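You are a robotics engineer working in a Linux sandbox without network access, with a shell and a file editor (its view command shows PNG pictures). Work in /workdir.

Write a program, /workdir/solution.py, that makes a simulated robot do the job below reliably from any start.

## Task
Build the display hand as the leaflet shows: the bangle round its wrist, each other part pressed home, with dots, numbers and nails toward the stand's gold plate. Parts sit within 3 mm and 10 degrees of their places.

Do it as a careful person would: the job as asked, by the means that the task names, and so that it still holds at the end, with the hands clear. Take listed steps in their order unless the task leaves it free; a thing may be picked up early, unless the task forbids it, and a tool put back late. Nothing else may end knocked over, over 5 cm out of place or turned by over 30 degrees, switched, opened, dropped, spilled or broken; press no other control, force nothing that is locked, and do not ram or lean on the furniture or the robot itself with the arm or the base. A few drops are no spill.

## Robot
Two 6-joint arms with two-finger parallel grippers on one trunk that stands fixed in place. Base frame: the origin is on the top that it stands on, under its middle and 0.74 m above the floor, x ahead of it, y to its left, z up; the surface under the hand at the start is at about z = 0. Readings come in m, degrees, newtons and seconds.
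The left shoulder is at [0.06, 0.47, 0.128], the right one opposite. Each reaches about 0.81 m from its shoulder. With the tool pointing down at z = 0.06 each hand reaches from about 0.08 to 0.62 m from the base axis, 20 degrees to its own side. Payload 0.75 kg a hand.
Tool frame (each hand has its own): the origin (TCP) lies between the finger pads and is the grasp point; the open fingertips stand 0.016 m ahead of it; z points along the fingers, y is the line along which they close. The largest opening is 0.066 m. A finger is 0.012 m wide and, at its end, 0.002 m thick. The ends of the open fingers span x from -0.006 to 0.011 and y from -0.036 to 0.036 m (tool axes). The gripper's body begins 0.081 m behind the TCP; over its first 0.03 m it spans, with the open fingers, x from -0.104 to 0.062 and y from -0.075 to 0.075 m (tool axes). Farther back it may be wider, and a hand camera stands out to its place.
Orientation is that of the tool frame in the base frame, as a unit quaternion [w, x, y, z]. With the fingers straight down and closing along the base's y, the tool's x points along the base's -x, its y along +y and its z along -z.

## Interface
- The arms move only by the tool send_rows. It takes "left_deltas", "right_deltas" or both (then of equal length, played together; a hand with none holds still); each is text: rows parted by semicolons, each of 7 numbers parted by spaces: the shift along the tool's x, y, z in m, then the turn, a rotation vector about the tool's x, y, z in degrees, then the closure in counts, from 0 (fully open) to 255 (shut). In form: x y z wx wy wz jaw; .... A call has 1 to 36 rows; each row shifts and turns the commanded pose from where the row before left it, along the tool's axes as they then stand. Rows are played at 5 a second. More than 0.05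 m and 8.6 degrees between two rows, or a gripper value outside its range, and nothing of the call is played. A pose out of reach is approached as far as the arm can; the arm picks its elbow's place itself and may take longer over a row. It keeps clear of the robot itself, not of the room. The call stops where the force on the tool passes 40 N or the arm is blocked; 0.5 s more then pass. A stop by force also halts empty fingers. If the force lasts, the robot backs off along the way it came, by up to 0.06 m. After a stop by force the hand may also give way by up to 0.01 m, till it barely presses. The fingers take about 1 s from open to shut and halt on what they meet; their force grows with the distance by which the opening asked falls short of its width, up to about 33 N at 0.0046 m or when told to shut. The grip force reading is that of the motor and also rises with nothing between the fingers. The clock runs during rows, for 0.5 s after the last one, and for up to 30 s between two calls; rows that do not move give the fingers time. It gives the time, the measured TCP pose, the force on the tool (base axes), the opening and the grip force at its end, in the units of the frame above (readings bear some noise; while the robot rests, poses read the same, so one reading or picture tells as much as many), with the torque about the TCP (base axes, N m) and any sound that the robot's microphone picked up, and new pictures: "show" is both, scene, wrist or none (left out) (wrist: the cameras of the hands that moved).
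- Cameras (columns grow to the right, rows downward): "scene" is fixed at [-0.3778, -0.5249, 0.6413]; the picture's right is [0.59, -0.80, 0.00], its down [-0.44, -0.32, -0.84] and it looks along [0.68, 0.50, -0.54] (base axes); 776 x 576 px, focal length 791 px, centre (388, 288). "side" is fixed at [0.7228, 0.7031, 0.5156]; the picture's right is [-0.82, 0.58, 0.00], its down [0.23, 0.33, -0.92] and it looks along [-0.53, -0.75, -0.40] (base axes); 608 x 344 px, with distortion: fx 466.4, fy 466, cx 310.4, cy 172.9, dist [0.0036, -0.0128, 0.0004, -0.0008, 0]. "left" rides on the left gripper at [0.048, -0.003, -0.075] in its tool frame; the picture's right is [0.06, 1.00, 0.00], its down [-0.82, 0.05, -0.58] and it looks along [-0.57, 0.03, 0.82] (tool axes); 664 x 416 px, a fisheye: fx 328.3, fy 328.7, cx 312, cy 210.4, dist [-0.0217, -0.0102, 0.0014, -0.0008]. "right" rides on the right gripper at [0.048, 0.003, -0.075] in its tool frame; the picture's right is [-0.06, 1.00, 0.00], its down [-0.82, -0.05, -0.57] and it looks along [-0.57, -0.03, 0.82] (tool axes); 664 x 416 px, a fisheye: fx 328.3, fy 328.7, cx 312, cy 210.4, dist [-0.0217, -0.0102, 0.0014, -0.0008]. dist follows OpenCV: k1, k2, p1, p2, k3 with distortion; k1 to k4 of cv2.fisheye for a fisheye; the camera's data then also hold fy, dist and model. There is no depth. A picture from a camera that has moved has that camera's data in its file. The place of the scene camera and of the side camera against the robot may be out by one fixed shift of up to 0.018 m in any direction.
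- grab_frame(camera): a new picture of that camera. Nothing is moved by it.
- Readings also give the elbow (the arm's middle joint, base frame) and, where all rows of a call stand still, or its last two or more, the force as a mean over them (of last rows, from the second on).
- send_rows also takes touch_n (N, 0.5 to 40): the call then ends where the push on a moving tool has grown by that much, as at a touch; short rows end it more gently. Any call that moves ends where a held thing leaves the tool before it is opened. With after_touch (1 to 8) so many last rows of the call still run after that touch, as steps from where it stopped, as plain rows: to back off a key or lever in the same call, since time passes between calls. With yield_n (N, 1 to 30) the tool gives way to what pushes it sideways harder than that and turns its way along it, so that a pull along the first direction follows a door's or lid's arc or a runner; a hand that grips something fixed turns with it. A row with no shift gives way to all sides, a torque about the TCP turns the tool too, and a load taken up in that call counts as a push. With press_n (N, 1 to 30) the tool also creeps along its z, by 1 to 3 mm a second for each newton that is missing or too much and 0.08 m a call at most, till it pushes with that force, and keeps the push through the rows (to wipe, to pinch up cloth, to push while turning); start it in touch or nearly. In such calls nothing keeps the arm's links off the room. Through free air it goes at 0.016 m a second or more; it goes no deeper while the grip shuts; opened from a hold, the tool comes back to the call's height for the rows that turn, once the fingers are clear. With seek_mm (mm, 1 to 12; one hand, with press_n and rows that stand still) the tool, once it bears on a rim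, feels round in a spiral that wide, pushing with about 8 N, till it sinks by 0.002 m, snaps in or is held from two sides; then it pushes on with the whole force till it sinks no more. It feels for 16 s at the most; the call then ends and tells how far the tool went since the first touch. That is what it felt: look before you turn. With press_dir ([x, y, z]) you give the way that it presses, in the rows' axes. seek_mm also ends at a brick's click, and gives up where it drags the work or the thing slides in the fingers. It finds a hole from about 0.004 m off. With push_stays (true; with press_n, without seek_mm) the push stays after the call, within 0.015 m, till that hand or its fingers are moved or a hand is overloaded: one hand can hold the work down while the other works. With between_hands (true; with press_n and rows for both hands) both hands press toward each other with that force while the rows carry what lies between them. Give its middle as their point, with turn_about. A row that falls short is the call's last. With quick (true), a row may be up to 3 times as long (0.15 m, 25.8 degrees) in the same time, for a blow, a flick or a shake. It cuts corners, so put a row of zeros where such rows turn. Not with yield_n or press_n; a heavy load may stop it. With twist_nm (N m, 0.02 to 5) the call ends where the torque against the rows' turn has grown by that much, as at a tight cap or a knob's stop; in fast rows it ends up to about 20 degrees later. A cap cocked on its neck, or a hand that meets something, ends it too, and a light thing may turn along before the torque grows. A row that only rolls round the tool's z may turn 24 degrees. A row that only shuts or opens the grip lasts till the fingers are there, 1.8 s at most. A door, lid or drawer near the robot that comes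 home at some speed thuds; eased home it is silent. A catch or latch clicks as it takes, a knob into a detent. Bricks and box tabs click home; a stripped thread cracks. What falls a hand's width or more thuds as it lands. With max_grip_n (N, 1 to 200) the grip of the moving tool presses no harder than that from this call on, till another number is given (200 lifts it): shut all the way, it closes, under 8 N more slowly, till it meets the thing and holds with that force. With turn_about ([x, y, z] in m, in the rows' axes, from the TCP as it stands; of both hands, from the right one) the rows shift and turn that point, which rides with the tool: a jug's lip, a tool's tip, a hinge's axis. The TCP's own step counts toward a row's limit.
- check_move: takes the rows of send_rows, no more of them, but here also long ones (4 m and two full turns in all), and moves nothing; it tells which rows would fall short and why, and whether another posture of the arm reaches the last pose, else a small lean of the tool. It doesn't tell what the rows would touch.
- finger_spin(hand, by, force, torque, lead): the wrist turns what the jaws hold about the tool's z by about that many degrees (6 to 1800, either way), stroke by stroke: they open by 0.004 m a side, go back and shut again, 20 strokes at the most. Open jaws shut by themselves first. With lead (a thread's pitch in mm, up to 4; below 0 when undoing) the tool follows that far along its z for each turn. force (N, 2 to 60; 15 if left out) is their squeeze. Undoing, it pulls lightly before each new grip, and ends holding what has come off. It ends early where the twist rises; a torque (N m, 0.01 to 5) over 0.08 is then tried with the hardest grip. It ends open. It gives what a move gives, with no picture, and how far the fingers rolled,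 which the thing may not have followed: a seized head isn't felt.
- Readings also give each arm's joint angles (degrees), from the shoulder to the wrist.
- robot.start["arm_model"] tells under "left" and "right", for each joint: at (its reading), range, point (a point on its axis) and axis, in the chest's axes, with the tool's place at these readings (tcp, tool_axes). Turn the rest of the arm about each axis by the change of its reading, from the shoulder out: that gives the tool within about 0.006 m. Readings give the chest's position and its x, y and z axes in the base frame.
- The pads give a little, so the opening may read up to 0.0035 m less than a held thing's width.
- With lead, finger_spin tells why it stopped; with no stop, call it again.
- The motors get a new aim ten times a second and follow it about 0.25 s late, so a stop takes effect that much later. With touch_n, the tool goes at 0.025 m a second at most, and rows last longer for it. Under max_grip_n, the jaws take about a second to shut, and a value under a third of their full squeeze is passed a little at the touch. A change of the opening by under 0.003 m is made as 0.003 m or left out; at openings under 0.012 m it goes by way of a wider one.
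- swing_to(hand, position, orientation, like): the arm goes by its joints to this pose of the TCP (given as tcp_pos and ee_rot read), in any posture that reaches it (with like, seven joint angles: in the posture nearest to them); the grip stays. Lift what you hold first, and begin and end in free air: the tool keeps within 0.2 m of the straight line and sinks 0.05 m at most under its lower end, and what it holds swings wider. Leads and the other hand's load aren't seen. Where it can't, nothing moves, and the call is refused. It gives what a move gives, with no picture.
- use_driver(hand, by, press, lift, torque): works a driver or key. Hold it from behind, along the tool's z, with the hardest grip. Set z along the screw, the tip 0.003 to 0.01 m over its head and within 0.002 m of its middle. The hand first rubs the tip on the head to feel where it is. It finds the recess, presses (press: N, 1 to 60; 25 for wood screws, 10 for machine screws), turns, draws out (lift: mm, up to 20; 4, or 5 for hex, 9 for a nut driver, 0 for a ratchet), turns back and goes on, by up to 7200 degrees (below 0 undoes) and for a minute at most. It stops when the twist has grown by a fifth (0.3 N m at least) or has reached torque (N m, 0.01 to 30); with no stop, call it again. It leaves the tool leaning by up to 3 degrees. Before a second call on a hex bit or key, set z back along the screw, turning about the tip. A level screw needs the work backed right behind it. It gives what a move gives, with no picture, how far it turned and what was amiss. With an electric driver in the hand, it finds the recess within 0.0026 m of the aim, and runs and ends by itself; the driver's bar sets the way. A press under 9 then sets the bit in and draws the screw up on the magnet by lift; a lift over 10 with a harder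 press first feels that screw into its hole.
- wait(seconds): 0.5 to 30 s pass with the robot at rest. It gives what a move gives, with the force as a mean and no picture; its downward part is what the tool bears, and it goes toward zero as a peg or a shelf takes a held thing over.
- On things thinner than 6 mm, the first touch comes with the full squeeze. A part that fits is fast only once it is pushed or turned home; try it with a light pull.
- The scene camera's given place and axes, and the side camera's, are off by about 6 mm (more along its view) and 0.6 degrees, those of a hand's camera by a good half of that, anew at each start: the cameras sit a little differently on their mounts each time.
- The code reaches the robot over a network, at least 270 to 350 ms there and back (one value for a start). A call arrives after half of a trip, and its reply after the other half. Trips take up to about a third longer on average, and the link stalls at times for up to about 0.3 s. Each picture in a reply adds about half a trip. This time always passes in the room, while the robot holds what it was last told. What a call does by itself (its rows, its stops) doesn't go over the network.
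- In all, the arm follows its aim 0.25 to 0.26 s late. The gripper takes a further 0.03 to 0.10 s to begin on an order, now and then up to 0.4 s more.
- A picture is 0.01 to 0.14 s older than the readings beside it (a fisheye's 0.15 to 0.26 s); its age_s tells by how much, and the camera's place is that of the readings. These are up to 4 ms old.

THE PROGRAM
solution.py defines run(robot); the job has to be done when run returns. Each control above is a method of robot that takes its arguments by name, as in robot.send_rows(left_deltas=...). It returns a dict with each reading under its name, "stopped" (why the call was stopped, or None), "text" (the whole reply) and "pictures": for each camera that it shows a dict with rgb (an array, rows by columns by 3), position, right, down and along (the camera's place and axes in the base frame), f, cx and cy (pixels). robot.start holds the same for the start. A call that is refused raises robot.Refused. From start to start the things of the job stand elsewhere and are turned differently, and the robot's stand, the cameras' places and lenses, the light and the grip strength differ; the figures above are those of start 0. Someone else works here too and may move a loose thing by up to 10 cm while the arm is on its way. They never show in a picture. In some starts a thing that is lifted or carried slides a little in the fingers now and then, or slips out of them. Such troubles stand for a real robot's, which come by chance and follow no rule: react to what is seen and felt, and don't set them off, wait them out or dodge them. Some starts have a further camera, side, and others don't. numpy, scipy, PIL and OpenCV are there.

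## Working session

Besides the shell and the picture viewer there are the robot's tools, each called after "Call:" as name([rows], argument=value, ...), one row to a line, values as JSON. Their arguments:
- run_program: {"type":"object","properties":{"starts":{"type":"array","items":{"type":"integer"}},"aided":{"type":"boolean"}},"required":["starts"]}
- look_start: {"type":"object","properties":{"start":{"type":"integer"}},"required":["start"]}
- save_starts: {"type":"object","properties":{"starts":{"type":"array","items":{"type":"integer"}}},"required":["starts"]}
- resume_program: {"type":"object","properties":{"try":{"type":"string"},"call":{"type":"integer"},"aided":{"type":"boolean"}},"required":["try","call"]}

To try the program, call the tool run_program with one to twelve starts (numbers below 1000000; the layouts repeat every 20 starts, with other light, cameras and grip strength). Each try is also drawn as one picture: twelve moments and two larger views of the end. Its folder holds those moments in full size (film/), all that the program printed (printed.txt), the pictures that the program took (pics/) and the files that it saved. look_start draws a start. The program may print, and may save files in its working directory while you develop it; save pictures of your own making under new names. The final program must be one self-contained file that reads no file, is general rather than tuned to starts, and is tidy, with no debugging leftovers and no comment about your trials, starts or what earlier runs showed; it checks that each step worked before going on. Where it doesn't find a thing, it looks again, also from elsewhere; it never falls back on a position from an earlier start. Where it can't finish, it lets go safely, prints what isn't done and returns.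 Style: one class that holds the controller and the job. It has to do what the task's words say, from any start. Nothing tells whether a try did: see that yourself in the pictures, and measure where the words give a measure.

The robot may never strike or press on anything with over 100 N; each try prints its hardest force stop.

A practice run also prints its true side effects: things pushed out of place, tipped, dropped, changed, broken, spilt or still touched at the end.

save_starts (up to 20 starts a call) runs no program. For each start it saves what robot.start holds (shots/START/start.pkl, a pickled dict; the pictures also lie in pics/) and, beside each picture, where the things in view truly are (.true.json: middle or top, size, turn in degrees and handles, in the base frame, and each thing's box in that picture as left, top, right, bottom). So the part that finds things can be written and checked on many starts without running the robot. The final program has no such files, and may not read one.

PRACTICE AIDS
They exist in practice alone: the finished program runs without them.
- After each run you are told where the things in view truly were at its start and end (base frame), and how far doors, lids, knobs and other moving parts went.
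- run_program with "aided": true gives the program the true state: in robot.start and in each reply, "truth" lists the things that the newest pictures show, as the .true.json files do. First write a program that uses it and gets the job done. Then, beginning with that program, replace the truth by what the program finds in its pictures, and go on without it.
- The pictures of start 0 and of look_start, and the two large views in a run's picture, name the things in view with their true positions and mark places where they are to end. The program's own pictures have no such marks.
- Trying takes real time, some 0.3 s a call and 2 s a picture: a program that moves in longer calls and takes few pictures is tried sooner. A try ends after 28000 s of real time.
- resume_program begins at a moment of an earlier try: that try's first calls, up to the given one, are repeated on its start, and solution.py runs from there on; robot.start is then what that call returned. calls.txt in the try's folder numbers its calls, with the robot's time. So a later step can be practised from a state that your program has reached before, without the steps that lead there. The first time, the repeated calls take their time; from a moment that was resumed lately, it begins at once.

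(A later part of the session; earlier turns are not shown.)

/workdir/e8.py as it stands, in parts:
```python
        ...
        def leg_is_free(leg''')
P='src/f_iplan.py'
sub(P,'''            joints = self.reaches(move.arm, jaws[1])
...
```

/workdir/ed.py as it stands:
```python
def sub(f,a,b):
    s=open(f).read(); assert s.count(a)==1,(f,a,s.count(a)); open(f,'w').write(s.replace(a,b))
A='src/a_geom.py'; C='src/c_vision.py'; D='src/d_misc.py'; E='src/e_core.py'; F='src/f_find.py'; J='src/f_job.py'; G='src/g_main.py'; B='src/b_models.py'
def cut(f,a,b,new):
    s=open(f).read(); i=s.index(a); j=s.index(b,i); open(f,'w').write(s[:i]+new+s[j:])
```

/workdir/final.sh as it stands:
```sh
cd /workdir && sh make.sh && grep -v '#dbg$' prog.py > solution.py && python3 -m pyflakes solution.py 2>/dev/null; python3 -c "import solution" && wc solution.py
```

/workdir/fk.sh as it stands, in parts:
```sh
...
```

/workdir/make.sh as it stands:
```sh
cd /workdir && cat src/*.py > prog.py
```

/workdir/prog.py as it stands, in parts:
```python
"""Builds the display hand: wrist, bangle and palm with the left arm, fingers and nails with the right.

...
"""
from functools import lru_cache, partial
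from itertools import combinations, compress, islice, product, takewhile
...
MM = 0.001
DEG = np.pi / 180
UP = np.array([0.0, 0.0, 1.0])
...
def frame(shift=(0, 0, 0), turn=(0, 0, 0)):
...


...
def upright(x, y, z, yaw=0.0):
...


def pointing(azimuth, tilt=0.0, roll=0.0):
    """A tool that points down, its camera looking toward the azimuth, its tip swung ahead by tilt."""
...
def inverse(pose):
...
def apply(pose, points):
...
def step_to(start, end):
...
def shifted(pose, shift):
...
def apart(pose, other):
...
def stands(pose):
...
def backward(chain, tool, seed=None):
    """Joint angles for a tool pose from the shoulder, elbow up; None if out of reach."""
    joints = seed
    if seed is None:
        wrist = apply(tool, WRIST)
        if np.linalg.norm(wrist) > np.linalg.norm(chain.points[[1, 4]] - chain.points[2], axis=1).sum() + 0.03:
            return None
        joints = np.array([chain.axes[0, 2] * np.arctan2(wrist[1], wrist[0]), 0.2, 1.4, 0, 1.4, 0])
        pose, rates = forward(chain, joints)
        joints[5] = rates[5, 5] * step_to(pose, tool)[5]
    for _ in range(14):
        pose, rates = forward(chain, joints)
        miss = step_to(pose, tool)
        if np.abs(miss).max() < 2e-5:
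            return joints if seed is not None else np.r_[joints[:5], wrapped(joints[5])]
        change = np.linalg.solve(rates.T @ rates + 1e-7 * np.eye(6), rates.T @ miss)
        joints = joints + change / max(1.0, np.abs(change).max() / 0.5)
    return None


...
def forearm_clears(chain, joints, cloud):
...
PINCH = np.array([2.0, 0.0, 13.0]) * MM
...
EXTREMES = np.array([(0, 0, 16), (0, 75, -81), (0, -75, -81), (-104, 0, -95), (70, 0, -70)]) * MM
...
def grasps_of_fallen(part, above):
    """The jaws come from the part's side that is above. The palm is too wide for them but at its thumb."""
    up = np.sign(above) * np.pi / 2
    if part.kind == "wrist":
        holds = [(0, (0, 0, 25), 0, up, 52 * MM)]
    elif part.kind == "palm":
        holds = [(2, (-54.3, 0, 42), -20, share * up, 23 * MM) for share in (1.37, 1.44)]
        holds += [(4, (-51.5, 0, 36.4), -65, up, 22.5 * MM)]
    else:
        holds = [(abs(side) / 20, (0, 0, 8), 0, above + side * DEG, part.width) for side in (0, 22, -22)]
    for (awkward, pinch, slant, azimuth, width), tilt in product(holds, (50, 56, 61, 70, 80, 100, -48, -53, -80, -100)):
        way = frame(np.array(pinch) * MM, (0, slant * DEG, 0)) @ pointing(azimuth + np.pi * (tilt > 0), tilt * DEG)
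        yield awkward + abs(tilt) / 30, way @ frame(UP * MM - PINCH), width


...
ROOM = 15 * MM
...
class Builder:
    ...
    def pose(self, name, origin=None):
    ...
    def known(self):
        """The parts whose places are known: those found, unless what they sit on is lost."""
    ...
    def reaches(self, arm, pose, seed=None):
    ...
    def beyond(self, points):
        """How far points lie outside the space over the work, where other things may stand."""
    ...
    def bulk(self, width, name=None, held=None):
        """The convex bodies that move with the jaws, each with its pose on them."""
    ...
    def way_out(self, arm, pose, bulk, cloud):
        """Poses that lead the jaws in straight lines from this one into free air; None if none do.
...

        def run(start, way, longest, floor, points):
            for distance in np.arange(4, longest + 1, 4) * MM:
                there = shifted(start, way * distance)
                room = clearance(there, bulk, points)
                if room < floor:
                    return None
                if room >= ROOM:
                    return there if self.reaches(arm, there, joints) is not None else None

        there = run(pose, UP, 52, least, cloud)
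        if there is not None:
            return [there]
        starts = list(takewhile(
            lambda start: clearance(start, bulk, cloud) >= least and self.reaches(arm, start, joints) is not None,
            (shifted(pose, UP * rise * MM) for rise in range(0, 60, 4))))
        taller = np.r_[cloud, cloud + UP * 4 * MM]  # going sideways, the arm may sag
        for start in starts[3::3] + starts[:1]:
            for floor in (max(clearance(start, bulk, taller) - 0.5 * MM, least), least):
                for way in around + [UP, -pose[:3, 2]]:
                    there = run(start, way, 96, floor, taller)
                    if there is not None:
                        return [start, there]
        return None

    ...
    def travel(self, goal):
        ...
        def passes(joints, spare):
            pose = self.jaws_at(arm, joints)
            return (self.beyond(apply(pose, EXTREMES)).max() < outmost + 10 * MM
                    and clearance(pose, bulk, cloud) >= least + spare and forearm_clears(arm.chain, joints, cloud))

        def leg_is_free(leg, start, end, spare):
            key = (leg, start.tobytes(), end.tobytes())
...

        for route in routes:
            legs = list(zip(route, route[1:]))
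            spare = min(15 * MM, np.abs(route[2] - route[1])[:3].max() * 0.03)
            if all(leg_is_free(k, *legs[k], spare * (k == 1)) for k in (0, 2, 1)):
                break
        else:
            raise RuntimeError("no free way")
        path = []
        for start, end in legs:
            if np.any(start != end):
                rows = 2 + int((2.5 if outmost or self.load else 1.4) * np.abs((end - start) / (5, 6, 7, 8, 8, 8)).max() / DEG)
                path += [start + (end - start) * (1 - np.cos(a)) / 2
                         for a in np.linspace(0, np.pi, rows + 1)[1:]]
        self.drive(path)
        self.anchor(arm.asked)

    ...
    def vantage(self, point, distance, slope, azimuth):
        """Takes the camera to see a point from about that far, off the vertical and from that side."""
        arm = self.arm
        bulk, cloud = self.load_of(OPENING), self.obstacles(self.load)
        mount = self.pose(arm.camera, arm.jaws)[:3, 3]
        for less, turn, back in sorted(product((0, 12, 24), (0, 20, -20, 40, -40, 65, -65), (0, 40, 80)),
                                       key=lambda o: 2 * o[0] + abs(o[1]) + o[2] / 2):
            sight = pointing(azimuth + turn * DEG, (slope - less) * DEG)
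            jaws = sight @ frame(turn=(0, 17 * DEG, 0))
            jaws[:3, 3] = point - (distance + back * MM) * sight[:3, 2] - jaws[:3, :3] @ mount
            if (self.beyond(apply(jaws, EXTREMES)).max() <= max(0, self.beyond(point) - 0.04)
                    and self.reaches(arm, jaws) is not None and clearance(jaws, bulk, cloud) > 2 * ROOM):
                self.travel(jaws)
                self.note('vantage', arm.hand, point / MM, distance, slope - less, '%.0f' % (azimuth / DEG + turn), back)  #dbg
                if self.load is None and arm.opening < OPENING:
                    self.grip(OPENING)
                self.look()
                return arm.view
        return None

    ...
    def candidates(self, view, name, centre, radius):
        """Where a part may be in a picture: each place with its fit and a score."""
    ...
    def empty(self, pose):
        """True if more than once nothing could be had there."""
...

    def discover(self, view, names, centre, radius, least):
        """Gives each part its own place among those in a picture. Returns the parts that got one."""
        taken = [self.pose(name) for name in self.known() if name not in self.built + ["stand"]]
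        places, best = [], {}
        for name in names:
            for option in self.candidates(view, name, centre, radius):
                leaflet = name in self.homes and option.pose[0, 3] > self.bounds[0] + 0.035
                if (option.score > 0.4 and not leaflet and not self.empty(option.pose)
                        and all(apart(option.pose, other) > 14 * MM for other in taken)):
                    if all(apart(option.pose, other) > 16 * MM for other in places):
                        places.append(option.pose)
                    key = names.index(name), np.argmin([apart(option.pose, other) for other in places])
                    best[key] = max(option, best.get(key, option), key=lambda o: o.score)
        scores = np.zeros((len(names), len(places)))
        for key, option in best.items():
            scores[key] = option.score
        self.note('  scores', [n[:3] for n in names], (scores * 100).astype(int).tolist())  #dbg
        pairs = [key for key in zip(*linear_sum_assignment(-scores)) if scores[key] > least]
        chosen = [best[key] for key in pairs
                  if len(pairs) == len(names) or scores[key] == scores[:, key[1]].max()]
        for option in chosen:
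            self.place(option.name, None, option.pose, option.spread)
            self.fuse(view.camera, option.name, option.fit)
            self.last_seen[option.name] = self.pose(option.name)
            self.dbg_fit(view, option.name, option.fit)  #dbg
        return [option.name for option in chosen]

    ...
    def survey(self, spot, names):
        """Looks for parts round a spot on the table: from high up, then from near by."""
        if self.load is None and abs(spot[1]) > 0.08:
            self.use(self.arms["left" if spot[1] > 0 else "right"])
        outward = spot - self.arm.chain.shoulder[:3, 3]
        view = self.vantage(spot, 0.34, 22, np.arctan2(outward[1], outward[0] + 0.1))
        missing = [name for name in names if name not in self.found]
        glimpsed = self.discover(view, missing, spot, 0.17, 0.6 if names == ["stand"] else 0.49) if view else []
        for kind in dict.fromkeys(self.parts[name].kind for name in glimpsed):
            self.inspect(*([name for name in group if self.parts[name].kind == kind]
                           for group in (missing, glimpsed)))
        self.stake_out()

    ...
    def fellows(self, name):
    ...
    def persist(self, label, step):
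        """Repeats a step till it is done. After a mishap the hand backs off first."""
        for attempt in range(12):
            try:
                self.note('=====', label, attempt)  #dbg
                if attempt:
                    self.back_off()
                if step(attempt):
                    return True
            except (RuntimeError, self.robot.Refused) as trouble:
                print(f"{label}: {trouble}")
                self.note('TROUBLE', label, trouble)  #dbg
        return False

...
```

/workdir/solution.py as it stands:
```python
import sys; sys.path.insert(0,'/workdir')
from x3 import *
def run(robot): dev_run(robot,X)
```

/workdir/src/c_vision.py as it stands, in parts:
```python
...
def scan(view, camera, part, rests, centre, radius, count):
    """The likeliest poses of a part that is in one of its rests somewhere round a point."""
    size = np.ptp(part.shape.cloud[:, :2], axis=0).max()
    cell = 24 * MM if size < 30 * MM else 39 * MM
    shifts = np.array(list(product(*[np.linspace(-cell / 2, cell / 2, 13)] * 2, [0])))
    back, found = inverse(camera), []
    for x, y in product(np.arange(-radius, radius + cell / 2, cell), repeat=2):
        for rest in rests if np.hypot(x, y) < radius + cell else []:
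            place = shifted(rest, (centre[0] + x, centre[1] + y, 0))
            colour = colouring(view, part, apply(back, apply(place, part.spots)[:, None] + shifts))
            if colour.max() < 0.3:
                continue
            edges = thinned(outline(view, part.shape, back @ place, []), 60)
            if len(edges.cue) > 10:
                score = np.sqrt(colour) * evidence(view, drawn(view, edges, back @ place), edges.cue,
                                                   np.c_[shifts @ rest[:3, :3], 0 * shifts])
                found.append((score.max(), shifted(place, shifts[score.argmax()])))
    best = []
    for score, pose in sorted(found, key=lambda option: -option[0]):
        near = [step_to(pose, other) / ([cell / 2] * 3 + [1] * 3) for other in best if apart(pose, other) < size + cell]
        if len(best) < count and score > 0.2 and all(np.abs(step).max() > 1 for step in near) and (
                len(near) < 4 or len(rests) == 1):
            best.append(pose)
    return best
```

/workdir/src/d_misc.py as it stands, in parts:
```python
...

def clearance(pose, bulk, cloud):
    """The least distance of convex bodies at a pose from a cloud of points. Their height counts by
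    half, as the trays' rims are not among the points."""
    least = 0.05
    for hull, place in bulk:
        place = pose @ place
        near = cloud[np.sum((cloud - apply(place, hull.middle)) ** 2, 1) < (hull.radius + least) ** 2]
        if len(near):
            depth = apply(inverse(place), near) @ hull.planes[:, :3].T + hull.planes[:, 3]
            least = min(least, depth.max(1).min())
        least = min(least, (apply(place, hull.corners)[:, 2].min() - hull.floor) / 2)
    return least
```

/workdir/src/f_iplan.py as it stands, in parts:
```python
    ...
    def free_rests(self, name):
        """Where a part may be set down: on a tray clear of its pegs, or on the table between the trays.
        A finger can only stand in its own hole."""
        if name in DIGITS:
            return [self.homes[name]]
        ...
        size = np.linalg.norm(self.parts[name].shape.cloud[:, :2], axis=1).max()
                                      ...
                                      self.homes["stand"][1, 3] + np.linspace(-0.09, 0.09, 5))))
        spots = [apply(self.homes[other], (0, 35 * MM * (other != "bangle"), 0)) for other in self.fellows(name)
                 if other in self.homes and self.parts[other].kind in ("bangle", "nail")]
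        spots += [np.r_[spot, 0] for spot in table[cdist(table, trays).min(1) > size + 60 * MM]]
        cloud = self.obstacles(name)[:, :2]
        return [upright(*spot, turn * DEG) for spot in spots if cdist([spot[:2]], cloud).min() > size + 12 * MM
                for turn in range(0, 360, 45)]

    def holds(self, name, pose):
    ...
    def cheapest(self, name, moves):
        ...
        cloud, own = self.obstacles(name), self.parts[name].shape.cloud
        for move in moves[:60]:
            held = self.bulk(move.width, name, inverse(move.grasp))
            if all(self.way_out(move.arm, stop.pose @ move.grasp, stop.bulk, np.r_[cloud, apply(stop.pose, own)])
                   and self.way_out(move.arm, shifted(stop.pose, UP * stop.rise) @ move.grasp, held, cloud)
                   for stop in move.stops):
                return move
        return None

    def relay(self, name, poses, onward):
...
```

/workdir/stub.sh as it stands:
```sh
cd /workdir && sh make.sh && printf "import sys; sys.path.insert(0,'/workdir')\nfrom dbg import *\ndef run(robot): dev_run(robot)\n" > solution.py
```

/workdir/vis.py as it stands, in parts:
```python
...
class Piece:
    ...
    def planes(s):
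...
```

```bash
cd /workdir && ls runs/01[5-9]_*/log.pkl | wc -l; python3 - <<'E'
from ed import *
sub(F,"""            if (self.beyond(apply(jaws, EXTREMES)).max() <= max(0, self.beyond(point) - 0.04)
                    and self.reaches(arm, jaws) is not None and clearance(jaws, bulk, cloud) > 2 * ROOM):
""","""            inside = self.beyond(apply(jaws, EXTREMES)).max() <= max(0, self.beyond(point) - 0.04)
            if (inside and jaws[0, 3] > 0.05 and self.reaches(arm, jaws) is not None
                    and clearance(jaws, bulk, cloud) > 2 * ROOM):
""")
sub(F,'''    def discover(self, view, names, centre, radius, least):
        """Gives each part its own place among those in a picture. Returns the parts that got one."""
        taken = [self.pose(name) for name in self.known() if name not in self.built + ["stand"]]
        places, best = [], {}
        for name in names:
            for option in self.candidates(view, name, centre, radius):
                leaflet = name in self.homes and option.pose[0, 3] > self.bounds[0] + 0.035
                if (option.score > 0.4 and not leaflet and not self.empty(option.pose)
                        and all(apart(option.pose, other) > 14 * MM for other in taken)):
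''','''    def possible(self, name, pose):
        """False for a place that is on the leaflet, known to be empty, or taken by another part."""
        if name in self.homes and pose[0, 3] > self.bounds[0] + 0.035 or self.empty(pose):
            return False
        loose = [other for other in self.known() if other not in self.built + ["stand"]]
        if any(apart(pose, self.pose(other)) < 14 * MM for other in loose):
            return False
        body = [(hull, np.eye(4)) for _, hull in self.parts[name].shape.hulls]
        return all(intrusion(pose, body, apply(self.pose(other), self.parts[other].shape.cloud)) < 5 * MM
                   for other in self.known() if other not in loose)

    def discover(self, view, names, centre, radius, least):
        """Gives each part its own place among those in a picture. Returns the parts that got one."""
        places, best = [], {}
        for name in names:
            for option in self.candidates(view, name, centre, radius):
                if option.score > 0.4 and self.possible(name, option.pose):
''')
s=open(D).read(); i=s.index('def clearance')
open(D,'w').write(s[:i]+'''def intrusion(pose, bulk, cloud):
    """How deep a cloud of points reaches into convex bodies at a pose; below 0 if it stays outside."""
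    deepest = -0.05
    for hull, place in bulk:
        place = pose @ place
        near = cloud[np.sum((cloud - apply(place, hull.middle)) ** 2, 1) < (hull.radius - deepest) ** 2]
        if len(near):
            outside = apply(inverse(place), near) @ hull.planes[:, :3].T + hull.planes[:, 3]
            deepest = max(deepest, -outside.max(1).min())
    return deepest


def clearance(pose, bulk, cloud):
    """The least distance of such bodies from a cloud and from the table. Their height counts by half,
    as the trays' rims are not among the points."""
    height = min(apply(pose @ place, hull.corners)[:, 2].min() - hull.floor for hull, place in bulk)
    return min(height / 2, -intrusion(pose, bulk, cloud))


''')
E
tail -c 200 src/d_misc.py | cat -A | tail -4; sh make.sh; (python3 t60.py 'range(0,10)' palm > v/a.txt & python3 t60.py 'range(10,20)' palm > v/b.txt; wait); cat v/a.txt v/b.txt
```

```text
2
    height = min(apply(pose @ place, hull.corners)[:, 2].min() - hull.floor for hull, place in bulk)$
    return min(height / 2, -intrusion(pose, bulk, cloud))$
$
$
0 | lU 14 z0.02 x-1 2s | lU 11 z-0.14 x-1 2s
1 | lU 14 z0.02 x-1 5s | lL 9 z0.07 x-1 21s
2 | lL 7 z-0.07 x-1 9s | lU 14 z0.02 x-1 3s
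3 | lU 15 z0.02 x-1 3s | lU 16 z0.02 x-1 3s
4 | lL 7 z-0.14 x-1 30s | lU 14 z0.02 x-1 9s
5 | lU 11 z-0.14 x-1 4s | lU 12 z-0.14 x-1 4s
6 | lU 16 z0.02 x-1 14s | lU 13 z-0.14 x-1 15s
7 | lL 7 z-0.07 x-1 23s | lL 9 z0.07 x-1 23s
8 | lL 7 z-0.07 x-1 10s | lL 7 z-0.07 x-1 9s
9 | lU 11 z-0.14 x-1 16s | lL 7 z-0.07 x-1 31s
10 | lU 13 z0.02 x-1 14s | lU 18 z0.02 x-1 14s
11 | lU 13 z-0.14 x-1 21s | lU 24 z-0.14 x-1 20s
12 | lL 7 z-0.14 x-1 24s | lU 17 z0.02 x-1 18s
13 | lU 11 z-0.14 x-1 2s | lU 12 z0.02 x-1 2s
14 | lU 15 z0.02 x-1 4s | lU 12 z0.02 x-1 4s
15 | lU 22 z0.02 x-1 20s | lU 11 z0.02 x-1 20s
16 | lU 12 z0.02 x-1 24s | lL 7 z-0.07 x-1 27s
17 | lU 12 z0.02 x-1 28s | lU 11 z-0.14 x-1 30s
18 | lU 14 z-0.14 x-1 3s | lL 9 z0.07 x+1 9s
19 | lU 21 z0.02 x-1 2s | lL 6 z-0.14 x-1 21s
```

```bash
cd /workdir && sh fk.sh
```

```text
0:13/917 1:13/911 2:13/892 3:13/875 4:13/986 5:13/971 6:13/842 7:13/947 8:13/865 9:13/979 10:13/910 11:13/960 12:13/873 13:13/940 14:13/900 15:13/955 16:13/930 17:13/888 18:13/949 19:13/962 

wrist 1.0/2.8 r0.0; bangle 2.7/4.5 r0.0; palm 1.1/4.9 r0.0; thumb 0.9/4.2 r0.0; little 0.8/4.1 r0.0; index 0.8/2.4 r0.0; ring 0.8/2.6 r0.0; middle 0.9/5.8 r0.0; thumb nail 2.2/6.4 r0.0; little nail 2.6/12.6 r0.0; index nail 3.3/8.4 r0.4; ring nail 2.2/9.8 r0.0; middle nail 2.6/9.9 r0.0
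```

```bash
cd /workdir && python3 - <<'E'
from ed import *
cut(A,'"""Builds','from functools','''"""Builds the display hand: the wrist, the bangle, the palm, the fingers and then their nails.

The outlines of the parts and of the jaws are matched in the hand cameras' pictures. One Kalman
filter holds where every part is and how each arm's readings differ from where it truly stands.
Each part is lined up over its seat, pressed till it snaps home and looked at once more. One that
has slipped or has been moved is searched for anew.
"""
''')
sub(G,"except (RuntimeError, self.robot.Refused) as trouble","except (RuntimeError, np.linalg.LinAlgError, self.robot.Refused) as trouble")
E
sh final.sh; awk 'length>110{print FILENAME":"NR": "length}' solution.py | tr '\n' ' '; python3 -m pycodestyle --max-line-length=120 solution.py | head; grep -n -B3 '^# -----' solution.py | cut -c1-60
```

```text
 1931 12285 97501 solution.py
solution.py:156: 111 solution.py:436: 120 solution.py:437: 115 solution.py:726: 120 solution.py:1234: 114 solution.py:1289: 115 solution.py:1309: 127 solution.py:1486: 112 solution.py:1535: 112 solution.py:1539: 111 solution.py:1581: 113 solution.py:1612: 112 22-UP = np.array([0.0, 0.0, 1.0])
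23-
24-
25:# -------------------------------------------------------
--
109-    return pose[2, 2] > 0.7
110-
111-
112:# ------------------------------------------------------
--
195-            + (forearm / 75) ** 2 + (roll / 220) ** 2)
196-
197-
198:# ------------------------------------------------------
--
474-            @ frame(PINCH, (0, hinge * share ** 2, 0)) @
475-
476-
477:# ------------------------------------------------------
--
728-                len(near) < 4 or len(rests) == 1):
729-            best.append(pose)
730-    return best
731:# ------------------------------------------------------
--
758-    return min(height / 2, -intrusion(pose, bulk, cloud)
759-
760-
761:# ------------------------------------------------------
python3.13: No module named pycodestyle
```

```bash
cd /workdir && printf '\n\n' >> src/c_vision.py && python3 - <<'E'
from ed import *
P='src/f_iplan.py'
sub(A,"""        if np.linalg.norm(wrist) > np.linalg.norm(chain.points[[1, 4]] - chain.points[2], axis=1).sum() + 0.03:
""","""        length = np.linalg.norm(chain.points[[1, 4]] - chain.points[2], axis=1).sum()
        if np.linalg.norm(wrist) > length + 0.03:
""")
sub(B,"""    for (awkward, pinch, slant, azimuth, width), tilt in product(holds, (50, 56, 61, 70, 80, 100, -48, -53, -80, -100)):
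        way = frame(np.array(pinch) * MM, (0, slant * DEG, 0)) @ pointing(azimuth + np.pi * (tilt > 0), tilt * DEG)
        yield awkward + abs(tilt) / 30, way @ frame(UP * MM - PINCH), width
""","""    tilts = (50, 56, 61, 70, 80, 100, -48, -53, -80, -100)
    for (awkward, pinch, slant, azimuth, width), tilt in product(holds, tilts):
        spot = frame(np.array(pinch) * MM, (0, slant * DEG, 0))
        way = pointing(azimuth + np.pi * (tilt > 0), tilt * DEG)
        yield awkward + abs(tilt) / 30, spot @ way @ frame(UP * MM - PINCH), width
""")
sub(C,"""        near = [step_to(pose, other) / ([cell / 2] * 3 + [1] * 3) for other in best if apart(pose, other) < size + cell]
        if len(best) < count and score > 0.2 and all(np.abs(step).max() > 1 for step in near) and (
                len(near) < 4 or len(rests) == 1):
            best.append(pose)
""","""        near = [step_to(pose, other) for other in best if apart(pose, other) < size + cell]
        distinct = all(np.any(np.abs(step) > [cell / 2] * 3 + [1] * 3) for step in near)
        if len(best) < count and score > 0.2 and distinct and (len(near) < 4 or len(rests) == 1):
            best.append(pose)
""")
sub(E,"""        starts = list(takewhile(
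            lambda start: clearance(start, bulk, cloud) >= least and self.reaches(arm, start, joints) is not None,
            (shifted(pose, UP * rise * MM) for rise in range(0, 60, 4))))
""","""        starts = list(takewhile(free, (shifted(pose, UP * rise * MM) for rise in range(0, 60, 4))))
""")
sub(E,"""        def run(start, way, longest, floor, points):
""","""        def free(start):
            return clearance(start, bulk, cloud) >= least and self.reaches(arm, start, joints) is not None

        def leave(start, way, longest, floor, points):
""")
sub(E,"""                    return there if self.reaches(arm, there, joints) is not None else None

        there = run(pose""","""                    return there if self.reaches(arm, there, joints) is not None else None
            return None

        there = leave(pose""")
sub(E,"there = run(start","there = leave(start")
sub(E,"""                    and clearance(pose, bulk, cloud) >= least + spare and forearm_clears(arm.chain, joints, cloud))
""","""                    and clearance(pose, bulk, cloud) >= least + spare
                    and forearm_clears(arm.chain, joints, cloud))
""")
sub(E,"""        path = []
        for start, end in legs:
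            if np.any(start != end):
                rows = 2 + int((2.5 if outmost or self.load else 1.4) * np.abs((end - start) / (5, 6, 7, 8, 8, 8)).max() / DEG)
""","""        path, care = [], 2.5 if outmost or self.load else 1.4
        for start, end in legs:
            if np.any(start != end):
                rows = 2 + int(care * np.abs((end - start) / (5, 6, 7, 8, 8, 8)).max() / DEG)
""")
sub(F,"""        glimpsed = self.discover(view, missing, spot, 0.17, 0.6 if names == ["stand"] else 0.49) if view else []
""","""        least = 0.6 if names == ["stand"] else 0.49
        glimpsed = self.discover(view, missing, spot, 0.17, least) if view else []
""")
sub(P,"""        spots = [apply(self.homes[other], (0, 35 * MM * (other != "bangle"), 0)) for other in self.fellows(name)
                 if other in self.homes and self.parts[other].kind in ("bangle", "nail")]
""","""        spots = [apply(home, (0, 35 * MM * (other != "bangle"), 0)) for other, home in self.homes.items()
                 if other in self.fellows(name) and self.parts[other].kind in ("bangle", "nail")]
""")
sub(P,"""        return [upright(*spot, turn * DEG) for spot in spots if cdist([spot[:2]], cloud).min() > size + 12 * MM
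                for turn in range(0, 360, 45)]
""","""        spots = [spot for spot in spots if cdist([spot[:2]], cloud).min() > size + 12 * MM]
        return [upright(*spot, turn * DEG) for spot, turn in product(spots, range(0, 360, 45))]
""")
sub(P,"""        for move in moves[:60]:
            held = self.bulk(move.width, name, inverse(move.grasp))
            if all(self.way_out(move.arm, stop.pose @ move.grasp, stop.bulk, np.r_[cloud, apply(stop.pose, own)])
                   and self.way_out(move.arm, shifted(stop.pose, UP * stop.rise) @ move.grasp, held, cloud)
                   for stop in move.stops):
                return move
        return None
""","""
        def can_leave(move, stop):
            jaws, loaded = stop.pose @ move.grasp, self.bulk(move.width, name, inverse(move.grasp))
            return (self.way_out(move.arm, jaws, stop.bulk, np.r_[cloud, apply(stop.pose, own)])
                    and self.way_out(move.arm, shifted(jaws, UP * stop.rise), loaded, cloud))

        return next((move for move in moves[:60] if all(can_leave(move, stop) for stop in move.stops)), None)
""")
E
sh final.sh; awk 'length>110{print FILENAME":"NR": "length}' solution.py; sh stub.sh
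```

```text
 1940 12313 97719 solution.py
solution.py:1621: 112
```

```bash
cd /workdir && sh final.sh && sed -n 1621p solution.py; sh stub.sh
```

```text
 1940 12313 97719 solution.py
        turns = [here @ upright(0, 0, 0, turn * DEG) for turn in range(0, 360, 30 if name == "bangle" else 360)]
```

Call:
run_program(starts=[600,601,602,603,604,605,606,607,608,609])

```text
start 600: the program ran to its end; ended at 1233 s after 600 calls; force stops 0; side effects: none; picture: runs/027_start600/film.png
truly, at the start (base frame, m): hand stand middle [0.167, -0.047, 0.017], turned -178.0 degrees; jade bangle middle [0.18, 0.288, 0.01], turned -90.0 degrees; wrist piece middle [0.18, 0.188, 0.032], turned -90.0 degrees; palm piece middle [0.285, 0.24, 0.046], turned -90.0 degrees; thumb piece middle [0.27, -0.28, 0.031], turned -84.0 degrees; index finger piece middle [0.259, -0.169, 0.038], turned -84.0 degrees; middle finger piece middle [0.273, -0.317, 0.044], turned -84.0 degrees; ring finger piece middle [0.262, -0.206, 0.041], turned -84.0 degrees; little finger piece middle [0.266, -0.243, 0.033], turned -84.0 degrees; red nail tip middle [0.172, -0.215, 0.021], turned -84.0 degrees; pink nail tip middle [0.183, -0.325, 0.021], turned -84.0 degrees; gold nail tip middle [0.169, -0.178, 0.021], turned -84.0 degrees; purple nail tip middle [0.176, -0.252, 0.021], turned -84.0 degrees; teal nail tip middle [0.179, -0.289, 0.021], turned -84.0 degrees; white finger tray middle [0.216, -0.248, 0.009], turned -84.0 degrees; display hand leaflet middle [0.508, -0.194, 0.133], turned -90.0 degrees
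truly, at the end (base frame, m): hand stand middle [0.167, -0.047, 0.017], turned -178.0 degrees; jade bangle middle [0.168, -0.047, 0.024], turned 60.0 degrees; wrist piece middle [0.167, -0.047, 0.046], turned -178.0 degrees; palm piece middle [0.179, -0.047, 0.1], turned -179.0 degrees; thumb piece middle [0.223, -0.046, 0.118], turned -179.0 degrees; index finger piece middle [0.199, -0.047, 0.163], turned 180.0 degrees; middle finger piece middle [0.178, -0.047, 0.17], turned -180.0 degrees; ring finger piece middle [0.157, -0.048, 0.166], turned -180.0 degrees; little finger piece middle [0.136, -0.048, 0.158], turned -180.0 degrees; red nail tip middle [0.224, -0.046, 0.153], turned -179.0 degrees; pink nail tip middle [0.199, -0.047, 0.204], turned -180.0 degrees; gold nail tip middle [0.178, -0.047, 0.217], turned -180.0 degrees; purple nail tip middle [0.157, -0.047, 0.21], turned 180.0 degrees; teal nail tip middle [0.136, -0.047, 0.194], turned -179.0 degrees; white finger tray middle [0.219, -0.248, 0.009], turned -84.0 degrees; grey hand part tray middle [0.225, 0.24, 0.006], turned -90.0 degrees

start 601: the program ran to its end; ended at 1076 s after 547 calls; force stops 0; side effects: none; picture: runs/027_start601/film.png
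truly, at the start (base frame, m): hand stand middle [0.264, -0.015, 0.017], turned -160.0 degrees; jade bangle middle [0.22, 0.286, 0.01], turned -80.0 degrees; wrist piece middle [0.236, 0.187, 0.032], turned -80.0 degrees; palm piece middle [0.331, 0.256, 0.046], turned -80.0 degrees; thumb piece middle [0.336, -0.267, 0.031], turned -77.0 degrees; index finger piece middle [0.312, -0.158, 0.038], turned -77.0 degrees; middle finger piece middle [0.344, -0.303, 0.044], turned -77.0 degrees; ring finger piece middle [0.32, -0.195, 0.041], turned -77.0 degrees; little finger piece middle [0.328, -0.231, 0.033], turned -77.0 degrees; red nail tip middle [0.232, -0.214, 0.021], turned -77.0 degrees; pink nail tip middle [0.256, -0.323, 0.021], turned -77.0 degrees; gold nail tip middle [0.224, -0.178, 0.021], turned -77.0 degrees; purple nail tip middle [0.24, -0.25, 0.021], turned -77.0 degrees; teal nail tip middle [0.248, -0.287, 0.021], turned -77.0 degrees; white finger tray middle [0.279, -0.242, 0.009], turned -77.0 degrees; display hand leaflet middle [0.572, -0.15, 0.133], turned -86.0 degrees
truly, at the end (base frame, m): hand stand middle [0.265, -0.015, 0.017], turned -160.0 degrees; jade bangle middle [0.264, -0.017, 0.024], turned -1.0 degrees; wrist piece middle [0.265, -0.016, 0.046], turned -160.0 degrees; palm piece middle [0.276, -0.012, 0.1], turned -159.0 degrees; thumb piece middle [0.317, 0.004, 0.118], turned -160.0 degrees; index finger piece middle [0.294, -0.005, 0.163], turned -159.0 degrees; middle finger piece middle [0.275, -0.012, 0.17], turned -160.0 degrees; ring finger piece middle [0.255, -0.02, 0.166], turned -160.0 degrees; little finger piece middle [0.235, -0.027, 0.158], turned -160.0 degrees; red nail tip middle [0.317, 0.004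, 0.152], turned -159.0 degrees; pink nail tip middle [0.294, -0.004, 0.204], turned -162.0 degrees; gold nail tip middle [0.274, -0.012, 0.217], turned -161.0 degrees; purple nail tip middle [0.255, -0.019, 0.21], turned -162.0 degrees; teal nail tip middle [0.235, -0.027, 0.195], turned -159.0 degrees; grey hand part tray middle [0.272, 0.246, 0.006], turned -80.0 degrees; white finger tray middle [0.279, -0.242, 0.009], turned -77.0 degrees

start 602: the program ran to its end; ended at 1341 s after 705 calls; force stops 0; side effects: none; picture: runs/027_start602/film.png
truly, at the start (base frame, m): hand stand middle [0.151, 0.002, 0.017], turned -5.0 degrees; jade bangle middle [0.19, 0.317, 0.01], turned -96.0 degrees; wrist piece middle [0.179, 0.218, 0.032], turned -96.0 degrees; palm piece middle [0.289, 0.258, 0.046], turned -96.0 degrees; thumb piece middle [0.284, -0.275, 0.031], turned -87.0 degrees; index finger piece middle [0.278, -0.164, 0.038], turned -87.0 degrees; middle finger piece middle [0.285, -0.312, 0.044], turned -87.0 degrees; ring finger piece middle [0.28, -0.201, 0.041], turned -87.0 degrees; little finger piece middle [0.282, -0.238, 0.033], turned -87.0 degrees; red nail tip middle [0.189, -0.205, 0.021], turned -87.0 degrees; pink nail tip middle [0.195, -0.316, 0.021], turned -87.0 degrees; gold nail tip middle [0.188, -0.168, 0.021], turned -87.0 degrees; purple nail tip middle [0.191, -0.242, 0.021], turned -87.0 degrees; teal nail tip middle [0.193, -0.279, 0.021], turned -87.0 degrees; display hand leaflet middle [0.485, -0.222, 0.133], turned -86.0 degrees; white finger tray middle [0.232, -0.24, 0.009], turned -87.0 degrees
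truly, at the end (base frame, m): hand stand middle [0.153, 0.001, 0.017], turned -7.0 degrees; jade bangle middle [0.152, 0.0, 0.024], turned 71.0 degrees; wrist piece middle [0.153, 0.002, 0.046], turned -7.0 degrees; palm piece middle [0.141, 0.003, 0.1], turned -7.0 degrees; thumb piece middle [0.097, 0.009, 0.118], turned -7.0 degrees; index finger piece middle [0.121, 0.005, 0.163], turned -8.0 degrees; middle finger piece middle [0.142, 0.003, 0.17], turned -8.0 degrees; ring finger piece middle [0.163, 0.0, 0.166], turned -8.0 degrees; little finger piece middle [0.184, -0.002, 0.158], turned -8.0 degrees; red nail tip middle [0.097, 0.008, 0.152], turned -9.0 degrees; pink nail tip middle [0.121, 0.005, 0.204], turned -4.0 degrees; gold nail tip middle [0.142, 0.002, 0.217], turned -7.0 degrees; purple nail tip middle [0.163, -0.001, 0.21], turned -8.0 degrees; teal nail tip middle [0.184, -0.003, 0.194], turned -6.0 degrees; grey hand part tray middle [0.229, 0.265, 0.006], turned -96.0 degrees; white finger tray middle [0.233, -0.242, 0.009], turned -87.0 degrees

start 603: the program ran to its end; ended at 1036 s after 542 calls; force stops 0; side effects: none; picture: runs/027_start603/film.png
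truly, at the start (base frame, m): hand stand middle [0.206, -0.018, 0.017], turned 3.0 degrees; jade bangle middle [0.213, 0.292, 0.01], turned -86.0 degrees; wrist piece middle [0.22, 0.193, 0.032], turned -86.0 degrees; palm piece middle [0.321, 0.251, 0.046], turned -86.0 degrees; thumb piece middle [0.324, -0.287, 0.031], turned -91.0 degrees; index finger piece middle [0.325, -0.176, 0.038], turned -91.0 degrees; middle finger piece middle [0.324, -0.324, 0.044], turned -91.0 degrees; ring finger piece middle [0.325, -0.213, 0.041], turned -91.0 degrees; little finger piece middle [0.324, -0.25, 0.033], turned -91.0 degrees; red nail tip middle [0.234, -0.213, 0.021], turned -91.0 degrees; pink nail tip middle [0.233, -0.324, 0.021], turned -91.0 degrees; gold nail tip middle [0.234, -0.176, 0.021], turned -91.0 degrees; purple nail tip middle [0.234, -0.25, 0.021], turned -91.0 degrees; teal nail tip middle [0.233, -0.287, 0.021], turned -91.0 degrees; white finger tray middle [0.274, -0.25, 0.009], turned -91.0 degrees; display hand leaflet middle [0.579, -0.14, 0.133], turned -92.0 degrees
truly, at the end (base frame, m): hand stand middle [0.208, -0.021, 0.017], turned 1.0 degrees; jade bangle middle [0.209, -0.021, 0.024], turned 94.0 degrees; wrist piece middle [0.208, -0.02, 0.046], turned 1.0 degrees; palm piece middle [0.196, -0.02, 0.1], turned 0.0 degrees; thumb piece middle [0.152, -0.02, 0.118], turned 1.0 degrees; index finger piece middle [0.176, -0.02, 0.163], turned 0.0 degrees; middle finger piece middle [0.197, -0.02, 0.17], turned 3.0 degrees; ring finger piece middle [0.218, -0.02, 0.166], turned 4.0 degrees; little finger piece middle [0.239, -0.02, 0.158], turned 1.0 degrees; red nail tip middle [0.152, -0.021, 0.153], turned 0.0 degrees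; pink nail tip middle [0.177, -0.021, 0.204], turned 0.0 degrees; gold nail tip middle [0.197, -0.021, 0.217], turned 2.0 degrees; purple nail tip middle [0.218, -0.021, 0.21], turned 2.0 degrees; teal nail tip middle [0.239, -0.02, 0.194], turned 4.0 degrees; white finger tray middle [0.274, -0.251, 0.009], turned -90.0 degrees; grey hand part tray middle [0.261, 0.248, 0.006], turned -86.0 degrees

start 604: the program ran to its end; ended at 1356 s after 651 calls; force stops 0; side effects: none; picture: runs/027_start604/film.png
truly, at the start (base frame, m): hand stand middle [0.285, 0.019, 0.017], turned 87.0 degrees; jade bangle middle [0.28, 0.364, 0.01], turned -86.0 degrees; wrist piece middle [0.288, 0.264, 0.032], turned -86.0 degrees; palm piece middle [0.389, 0.324, 0.046], turned -86.0 degrees; thumb piece middle [0.385, -0.242, 0.031], turned -90.0 degrees; index finger piece middle [0.384, -0.131, 0.038], turned -90.0 degrees; middle finger piece middle [0.385, -0.279, 0.044], turned -90.0 degrees; ring finger piece middle [0.385, -0.168, 0.041], turned -90.0 degrees; little finger piece middle [0.385, -0.205, 0.033], turned -90.0 degrees; red nail tip middle [0.294, -0.168, 0.021], turned -90.0 degrees; pink nail tip middle [0.295, -0.279, 0.021], turned -90.0 degrees; gold nail tip middle [0.294, -0.131, 0.021], turned -90.0 degrees; purple nail tip middle [0.294, -0.205, 0.021], turned -90.0 degrees; teal nail tip middle [0.295, -0.242, 0.021], turned -90.0 degrees; white finger tray middle [0.335, -0.205, 0.009], turned -90.0 degrees; display hand leaflet middle [0.594, -0.191, 0.133], turned -92.0 degrees
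truly, at the end (base frame, m): hand stand middle [0.286, 0.015, 0.017], turned 84.0 degrees; jade bangle middle [0.286, 0.015, 0.024], turned -157.0 degrees; wrist piece middle [0.286, 0.015, 0.046], turned 84.0 degrees; palm piece middle [0.284, 0.004, 0.1], turned 84.0 degrees; thumb piece middle [0.28, -0.04, 0.118], turned 85.0 degrees; index finger piece middle [0.282, -0.016, 0.163], turned 86.0 degrees; middle finger piece middle [0.284, 0.005, 0.17], turned 84.0 degrees; ring finger piece middle [0.287, 0.026, 0.166], turned 84.0 degrees; little finger piece middle [0.289, 0.047, 0.158], turned 86.0 degrees; red nail tip middle [0.281, -0.041, 0.152], turned 85.0 degrees; pink nail tip middle [0.283, -0.016, 0.205], turned 89.0 degrees; gold nail tip middle [0.284, 0.005, 0.217], turned 85.0 degrees; purple nail tip middle [0.287, 0.026, 0.21], turned 86.0 degrees; teal nail tip middle [0.289, 0.047, 0.194], turned 86.0 degrees; grey hand part tray middle [0.329, 0.32, 0.006], turned -86.0 degrees; white finger tray middle [0.34, -0.206, 0.009], turned -88.0 degrees
little nail: it does not go onto its seat

start 605: the program ran to its end; ended at 3522 s after 1249 calls; force stops 0; side effects: none; picture: runs/027_start605/film.png
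truly, at the start (base frame, m): hand stand middle [0.255, -0.001, 0.017], turned 79.0 degrees; jade bangle middle [0.265, 0.304, 0.01], turned -86.0 degrees; wrist piece middle [0.272, 0.205, 0.032], turned -86.0 degrees; palm piece middle [0.373, 0.264, 0.046], turned -86.0 degrees; thumb piece middle [0.357, -0.291, 0.031], turned -95.0 degrees; index finger piece middle [0.366, -0.18, 0.038], turned -95.0 degrees; middle finger piece middle [0.354, -0.328, 0.044], turned -95.0 degrees; ring finger piece middle [0.363, -0.217, 0.041], turned -95.0 degrees; little finger piece middle [0.36, -0.254, 0.033], turned -95.0 degrees; red nail tip middle [0.272, -0.21, 0.021], turned -95.0 degrees; pink nail tip middle [0.263, -0.32, 0.021], turned -95.0 degrees; gold nail tip middle [0.275, -0.173, 0.021], turned -95.0 degrees; purple nail tip middle [0.269, -0.247, 0.021], turned -95.0 degrees; teal nail tip middle [0.266, -0.284, 0.021], turned -95.0 degrees; white finger tray middle [0.31, -0.25, 0.009], turned -95.0 degrees; grey hand part tray middle [0.313, 0.26, 0.006], turned -86.0 degrees
truly, at the end (base frame, m): hand stand middle [0.255, -0.001, 0.017], turned 79.0 degrees; jade bangle middle [0.265, 0.304, 0.01], turned -86.0 degrees; wrist piece middle [0.248, 0.036, 0.054], turned 80.0 degrees; palm piece middle [0.373, 0.264, 0.046], turned -86.0 degrees; thumb piece middle [0.357, -0.291, 0.031], turned -95.0 degrees; index finger piece middle [0.366, -0.18, 0.038], turned -95.0 degrees; middle finger piece middle [0.354, -0.328, 0.044], turned -95.0 degrees; ring finger piece middle [0.363, -0.217, 0.041], turned -95.0 degrees; little finger piece middle [0.36, -0.254, 0.033], turned -95.0 degrees; red nail tip middle [0.272, -0.21, 0.021], turned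 -95.0 degrees; pink nail tip middle [0.263, -0.32, 0.021], turned -95.0 degrees; gold nail tip middle [0.275, -0.173, 0.021], turned -95.0 degrees; purple nail tip middle [0.269, -0.247, 0.021], turned -95.0 degrees; teal nail tip middle [0.266, -0.284, 0.021], turned -95.0 degrees; grey hand part tray middle [0.313, 0.26, 0.006], turned -86.0 degrees; white finger tray middle [0.31, -0.25, 0.009], turned -95.0 degrees
wrist: it slipped out of the jaws
wrist: it is nowhere to be seen
wrist: it is nowhere to be seen
wrist: it is nowhere to be seen
wrist: it is nowhere to be seen
wrist: it is nowhere to be seen
wrist: it is nowhere to be seen
wrist: it is nowhere to be seen
wrist: it is nowhere to be seen
wrist: it is nowhere to be seen
wrist: it is nowhere to be seen
wrist: it is nowhere to be seen
Not fitted: wrist, bangle, palm, thumb, little, index, ring, middle, thumb nail, little nail, index nail, ring nail, middle nail

start 606: the program ran to its end; ended at 1060 s after 570 calls; force stops 0; side effects: none; picture: runs/027_start606/film.png
truly, at the start (base frame, m): hand stand middle [0.272, -0.026, 0.017], turned -83.0 degrees; jade bangle middle [0.227, 0.298, 0.01], turned -99.0 degrees; wrist piece middle [0.212, 0.2, 0.032], turned -99.0 degrees; palm piece middle [0.324, 0.235, 0.046], turned -99.0 degrees; thumb piece middle [0.328, -0.279, 0.031], turned -79.0 degrees; index finger piece middle [0.306, -0.17, 0.038], turned -79.0 degrees; middle finger piece middle [0.335, -0.315, 0.044], turned -79.0 degrees; ring finger piece middle [0.313, -0.206, 0.041], turned -79.0 degrees; little finger piece middle [0.32, -0.243, 0.033], turned -79.0 degrees; red nail tip middle [0.224, -0.224, 0.021], turned -79.0 degrees; pink nail tip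 middle [0.246, -0.333, 0.021], turned -79.0 degrees; gold nail tip middle [0.217, -0.188, 0.021], turned -79.0 degrees; purple nail tip middle [0.231, -0.261, 0.021], turned -79.0 degrees; teal nail tip middle [0.239, -0.297, 0.021], turned -79.0 degrees; pink staff t-shirt middle [0.434, 0.496, 0.049], its own corners (two of the hem, then the upper outer ends) [[0.558, 0.501, 0.013], [0.423, 0.499, 0.005], [0.535, 0.571, 0.005], [0.508, 0.434, 0.005]], the middle of its top edge [0.297, 0.526, 0.006], 12% lying open; shirt basket middle [0.425, 0.5, 0.035], turned -90.0 degrees
truly, at the end (base frame, m): hand stand middle [0.271, -0.025, 0.017], turned -82.0 degrees; jade bangle middle [0.271, -0.024, 0.024], turned -2.0 degrees; wrist piece middle [0.272, -0.025, 0.046], turned -82.0 degrees; palm piece middle [0.27, -0.013, 0.1], turned -82.0 degrees; thumb piece middle [0.263, 0.031, 0.118], turned -81.0 degrees; index finger piece middle [0.267, 0.006, 0.163], turned -83.0 degrees; middle finger piece middle [0.27, -0.014, 0.17], turned -81.0 degrees; ring finger piece middle [0.273, -0.035, 0.166], turned -82.0 degrees; little finger piece middle [0.276, -0.056, 0.158], turned -81.0 degrees; red nail tip middle [0.263, 0.03, 0.153], turned -83.0 degrees; pink nail tip middle [0.267, 0.006, 0.204], turned -81.0 degrees; gold nail tip middle [0.27, -0.015, 0.217], turned -84.0 degrees; purple nail tip middle [0.273, -0.035, 0.21], turned -83.0 degrees; teal nail tip middle [0.276, -0.056, 0.195], turned -80.0 degrees; white finger tray middle [0.271, -0.254, 0.009], turned -79.0 degrees; grey hand part tray middle [0.264, 0.244, 0.006], turned -99.0 degrees

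start 607: the program ran to its end; ended at 1303 s after 635 calls; force stops 0; side effects: none; picture: runs/027_start607/film.png
truly, at the start (base frame, m): hand stand middle [0.233, 0.008, 0.017], turned 66.0 degrees; jade bangle middle [0.236, 0.312, 0.01], turned -92.0 degrees; wrist piece middle [0.232, 0.212, 0.032], turned -92.0 degrees; palm piece middle [0.339, 0.259, 0.046], turned -92.0 degrees; thumb piece middle [0.328, -0.27, 0.031], turned -77.0 degrees; index finger piece middle [0.303, -0.162, 0.038], turned -77.0 degrees; middle finger piece middle [0.336, -0.306, 0.044], turned -77.0 degrees; ring finger piece middle [0.311, -0.198, 0.041], turned -77.0 degrees; little finger piece middle [0.319, -0.234, 0.033], turned -77.0 degrees; red nail tip middle [0.223, -0.218, 0.021], turned -77.0 degrees; pink nail tip middle [0.248, -0.326, 0.021], turned -77.0 degrees; gold nail tip middle [0.214, -0.182, 0.021], turned -77.0 degrees; purple nail tip middle [0.231, -0.254, 0.021], turned -77.0 degrees; teal nail tip middle [0.24, -0.29, 0.021], turned -77.0 degrees; white finger tray middle [0.271, -0.245, 0.009], turned -77.0 degrees; display hand leaflet middle [0.539, -0.212, 0.133], turned -90.0 degrees
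truly, at the end (base frame, m): hand stand middle [0.233, 0.008, 0.017], turned 67.0 degrees; jade bangle middle [0.233, 0.009, 0.024], turned 150.0 degrees; wrist piece middle [0.232, 0.008, 0.046], turned 68.0 degrees; palm piece middle [0.227, -0.003, 0.1], turned 67.0 degrees; thumb piece middle [0.21, -0.044, 0.118], turned 67.0 degrees; index finger piece middle [0.22, -0.021, 0.163], turned 65.0 degrees; middle finger piece middle [0.228, -0.002, 0.17], turned 67.0 degrees; ring finger piece middle [0.236, 0.018, 0.166], turned 67.0 degrees; little finger piece middle [0.244, 0.037, 0.158], turned 67.0 degrees; red nail tip middle [0.21, -0.044, 0.153], turned 68.0 degrees; pink nail tip middle [0.22, -0.021, 0.204], turned 63.0 degrees; gold nail tip middle [0.228, -0.002, 0.217], turned 69.0 degrees; purple nail tip middle [0.236, 0.017, 0.21], turned 65.0 degrees; teal nail tip middle [0.245, 0.036, 0.194], turned 66.0 degrees; grey hand part tray middle [0.278, 0.262, 0.006], turned -92.0 degrees; white finger tray middle [0.271, -0.245, 0.009], turned -77.0 degrees
palm: it slipped out of the jaws

start 608: the program ran to its end; ended at 1121 s after 568 calls; force stops 0; side effects: none; picture: runs/027_start608/film.png
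truly, at the start (base frame, m): hand stand middle [0.189, -0.05, 0.017], turned -24.0 degrees; jade bangle middle [0.225, 0.244, 0.01], turned -89.0 degrees; wrist piece middle [0.227, 0.144, 0.032], turned -89.0 degrees; palm piece middle [0.331, 0.198, 0.046], turned -89.0 degrees; thumb piece middle [0.311, -0.337, 0.031], turned -85.0 degrees; index finger piece middle [0.301, -0.227, 0.038], turned -85.0 degrees; middle finger piece middle [0.315, -0.374, 0.044], turned -85.0 degrees; ring finger piece middle [0.304, -0.264, 0.041], turned -85.0 degrees; little finger piece middle [0.308, -0.301, 0.033], turned -85.0 degrees; red nail tip middle [0.214, -0.272, 0.021], turned -85.0 degrees; pink nail tip middle [0.225, -0.383, 0.021], turned -85.0 degrees; gold nail tip middle [0.21, -0.236, 0.021], turned -85.0 degrees; purple nail tip middle [0.217, -0.309, 0.021], turned -85.0 degrees; teal nail tip middle [0.221, -0.346, 0.021], turned -85.0 degrees; pink staff t-shirt middle [0.434, 0.446, 0.049], its own corners (two of the hem, then the upper outer ends) [[0.558, 0.451, 0.013], [0.422, 0.449, 0.005], [0.535, 0.521, 0.005], [0.508, 0.384, 0.005]], the middle of its top edge [0.297, 0.477, 0.006], 12% lying open; shirt basket middle [0.425, 0.45, 0.035], turned -90.0 degrees
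truly, at the end (base frame, m): hand stand middle [0.189, -0.05, 0.017], turned -24.0 degrees; jade bangle middle [0.19, -0.051, 0.024], turned 40.0 degrees; wrist piece middle [0.19, -0.049, 0.046], turned -24.0 degrees; palm piece middle [0.179, -0.045, 0.1], turned -24.0 degrees; thumb piece middle [0.138, -0.027, 0.118], turned -24.0 degrees; index finger piece middle [0.161, -0.037, 0.163], turned -24.0 degrees; middle finger piece middle [0.18, -0.045, 0.17], turned -24.0 degrees; ring finger piece middle [0.199, -0.054, 0.166], turned -24.0 degrees; little finger piece middle [0.218, -0.062, 0.158], turned -25.0 degrees; red nail tip middle [0.138, -0.027, 0.152], turned -25.0 degrees; pink nail tip middle [0.16, -0.037, 0.205], turned -23.0 degrees; gold nail tip middle [0.18, -0.045, 0.217], turned -23.0 degrees; purple nail tip middle [0.199, -0.054, 0.21], turned -25.0 degrees; teal nail tip middle [0.218, -0.063, 0.194], turned -22.0 degrees; white finger tray middle [0.258, -0.306, 0.009], turned -85.0 degrees; grey hand part tray middle [0.271, 0.197, 0.006], turned -89.0 degrees

start 609: the program ran to its end; ended at 1264 s after 631 calls; force stops 0; side effects: none; picture: runs/027_start609/film.png
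truly, at the start (base frame, m): hand stand middle [0.288, 0.046, 0.017], turned 130.0 degrees; jade bangle middle [0.278, 0.365, 0.01], turned -100.0 degrees; wrist piece middle [0.261, 0.266, 0.032], turned -100.0 degrees; palm piece middle [0.373, 0.299, 0.046], turned -100.0 degrees; thumb piece middle [0.368, -0.229, 0.031], turned -85.0 degrees; index finger piece middle [0.359, -0.119, 0.038], turned -85.0 degrees; middle finger piece middle [0.372, -0.266, 0.044], turned -85.0 degrees; ring finger piece middle [0.362, -0.155, 0.041], turned -85.0 degrees; little finger piece middle [0.365, -0.192, 0.033], turned -85.0 degrees; red nail tip middle [0.272, -0.163, 0.021], turned -85.0 degrees; pink nail tip middle [0.281, -0.274, 0.021], turned -85.0 degrees; gold nail tip middle [0.268, -0.126, 0.021], turned -85.0 degrees; purple nail tip middle [0.275, -0.2, 0.021], turned -85.0 degrees; teal nail tip middle [0.278, -0.237, 0.021], turned -85.0 degrees; white finger tray middle [0.315, -0.197, 0.009], turned -85.0 degrees; display hand leaflet middle [0.587, -0.081, 0.133], turned -102.0 degrees
truly, at the end (base frame, m): hand stand middle [0.289, 0.044, 0.017], turned 127.0 degrees; jade bangle middle [0.289, 0.045, 0.024], turned -154.0 degrees; wrist piece middle [0.289, 0.044, 0.046], turned 127.0 degrees; palm piece middle [0.296, 0.035, 0.1], turned 127.0 degrees; thumb piece middle [0.323, -0.001, 0.118], turned 129.0 degrees; index finger piece middle [0.308, 0.019, 0.163], turned 127.0 degrees; middle finger piece middle [0.295, 0.036, 0.17], turned 127.0 degrees; ring finger piece middle [0.283, 0.052, 0.166], turned 127.0 degrees; little finger piece middle [0.27, 0.069, 0.158], turned 127.0 degrees; red nail tip middle [0.323, 0.0, 0.152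], turned 127.0 degrees; pink nail tip middle [0.308, 0.019, 0.204], turned 128.0 degrees; gold nail tip middle [0.295, 0.035, 0.217], turned 125.0 degrees; purple nail tip middle [0.283, 0.052, 0.21], turned 128.0 degrees; teal nail tip middle [0.27, 0.069, 0.194], turned 128.0 degrees; grey hand part tray middle [0.312, 0.311, 0.006], turned -100.0 degrees; white finger tray middle [0.318, -0.196, 0.009], turned -85.0 degrees
```

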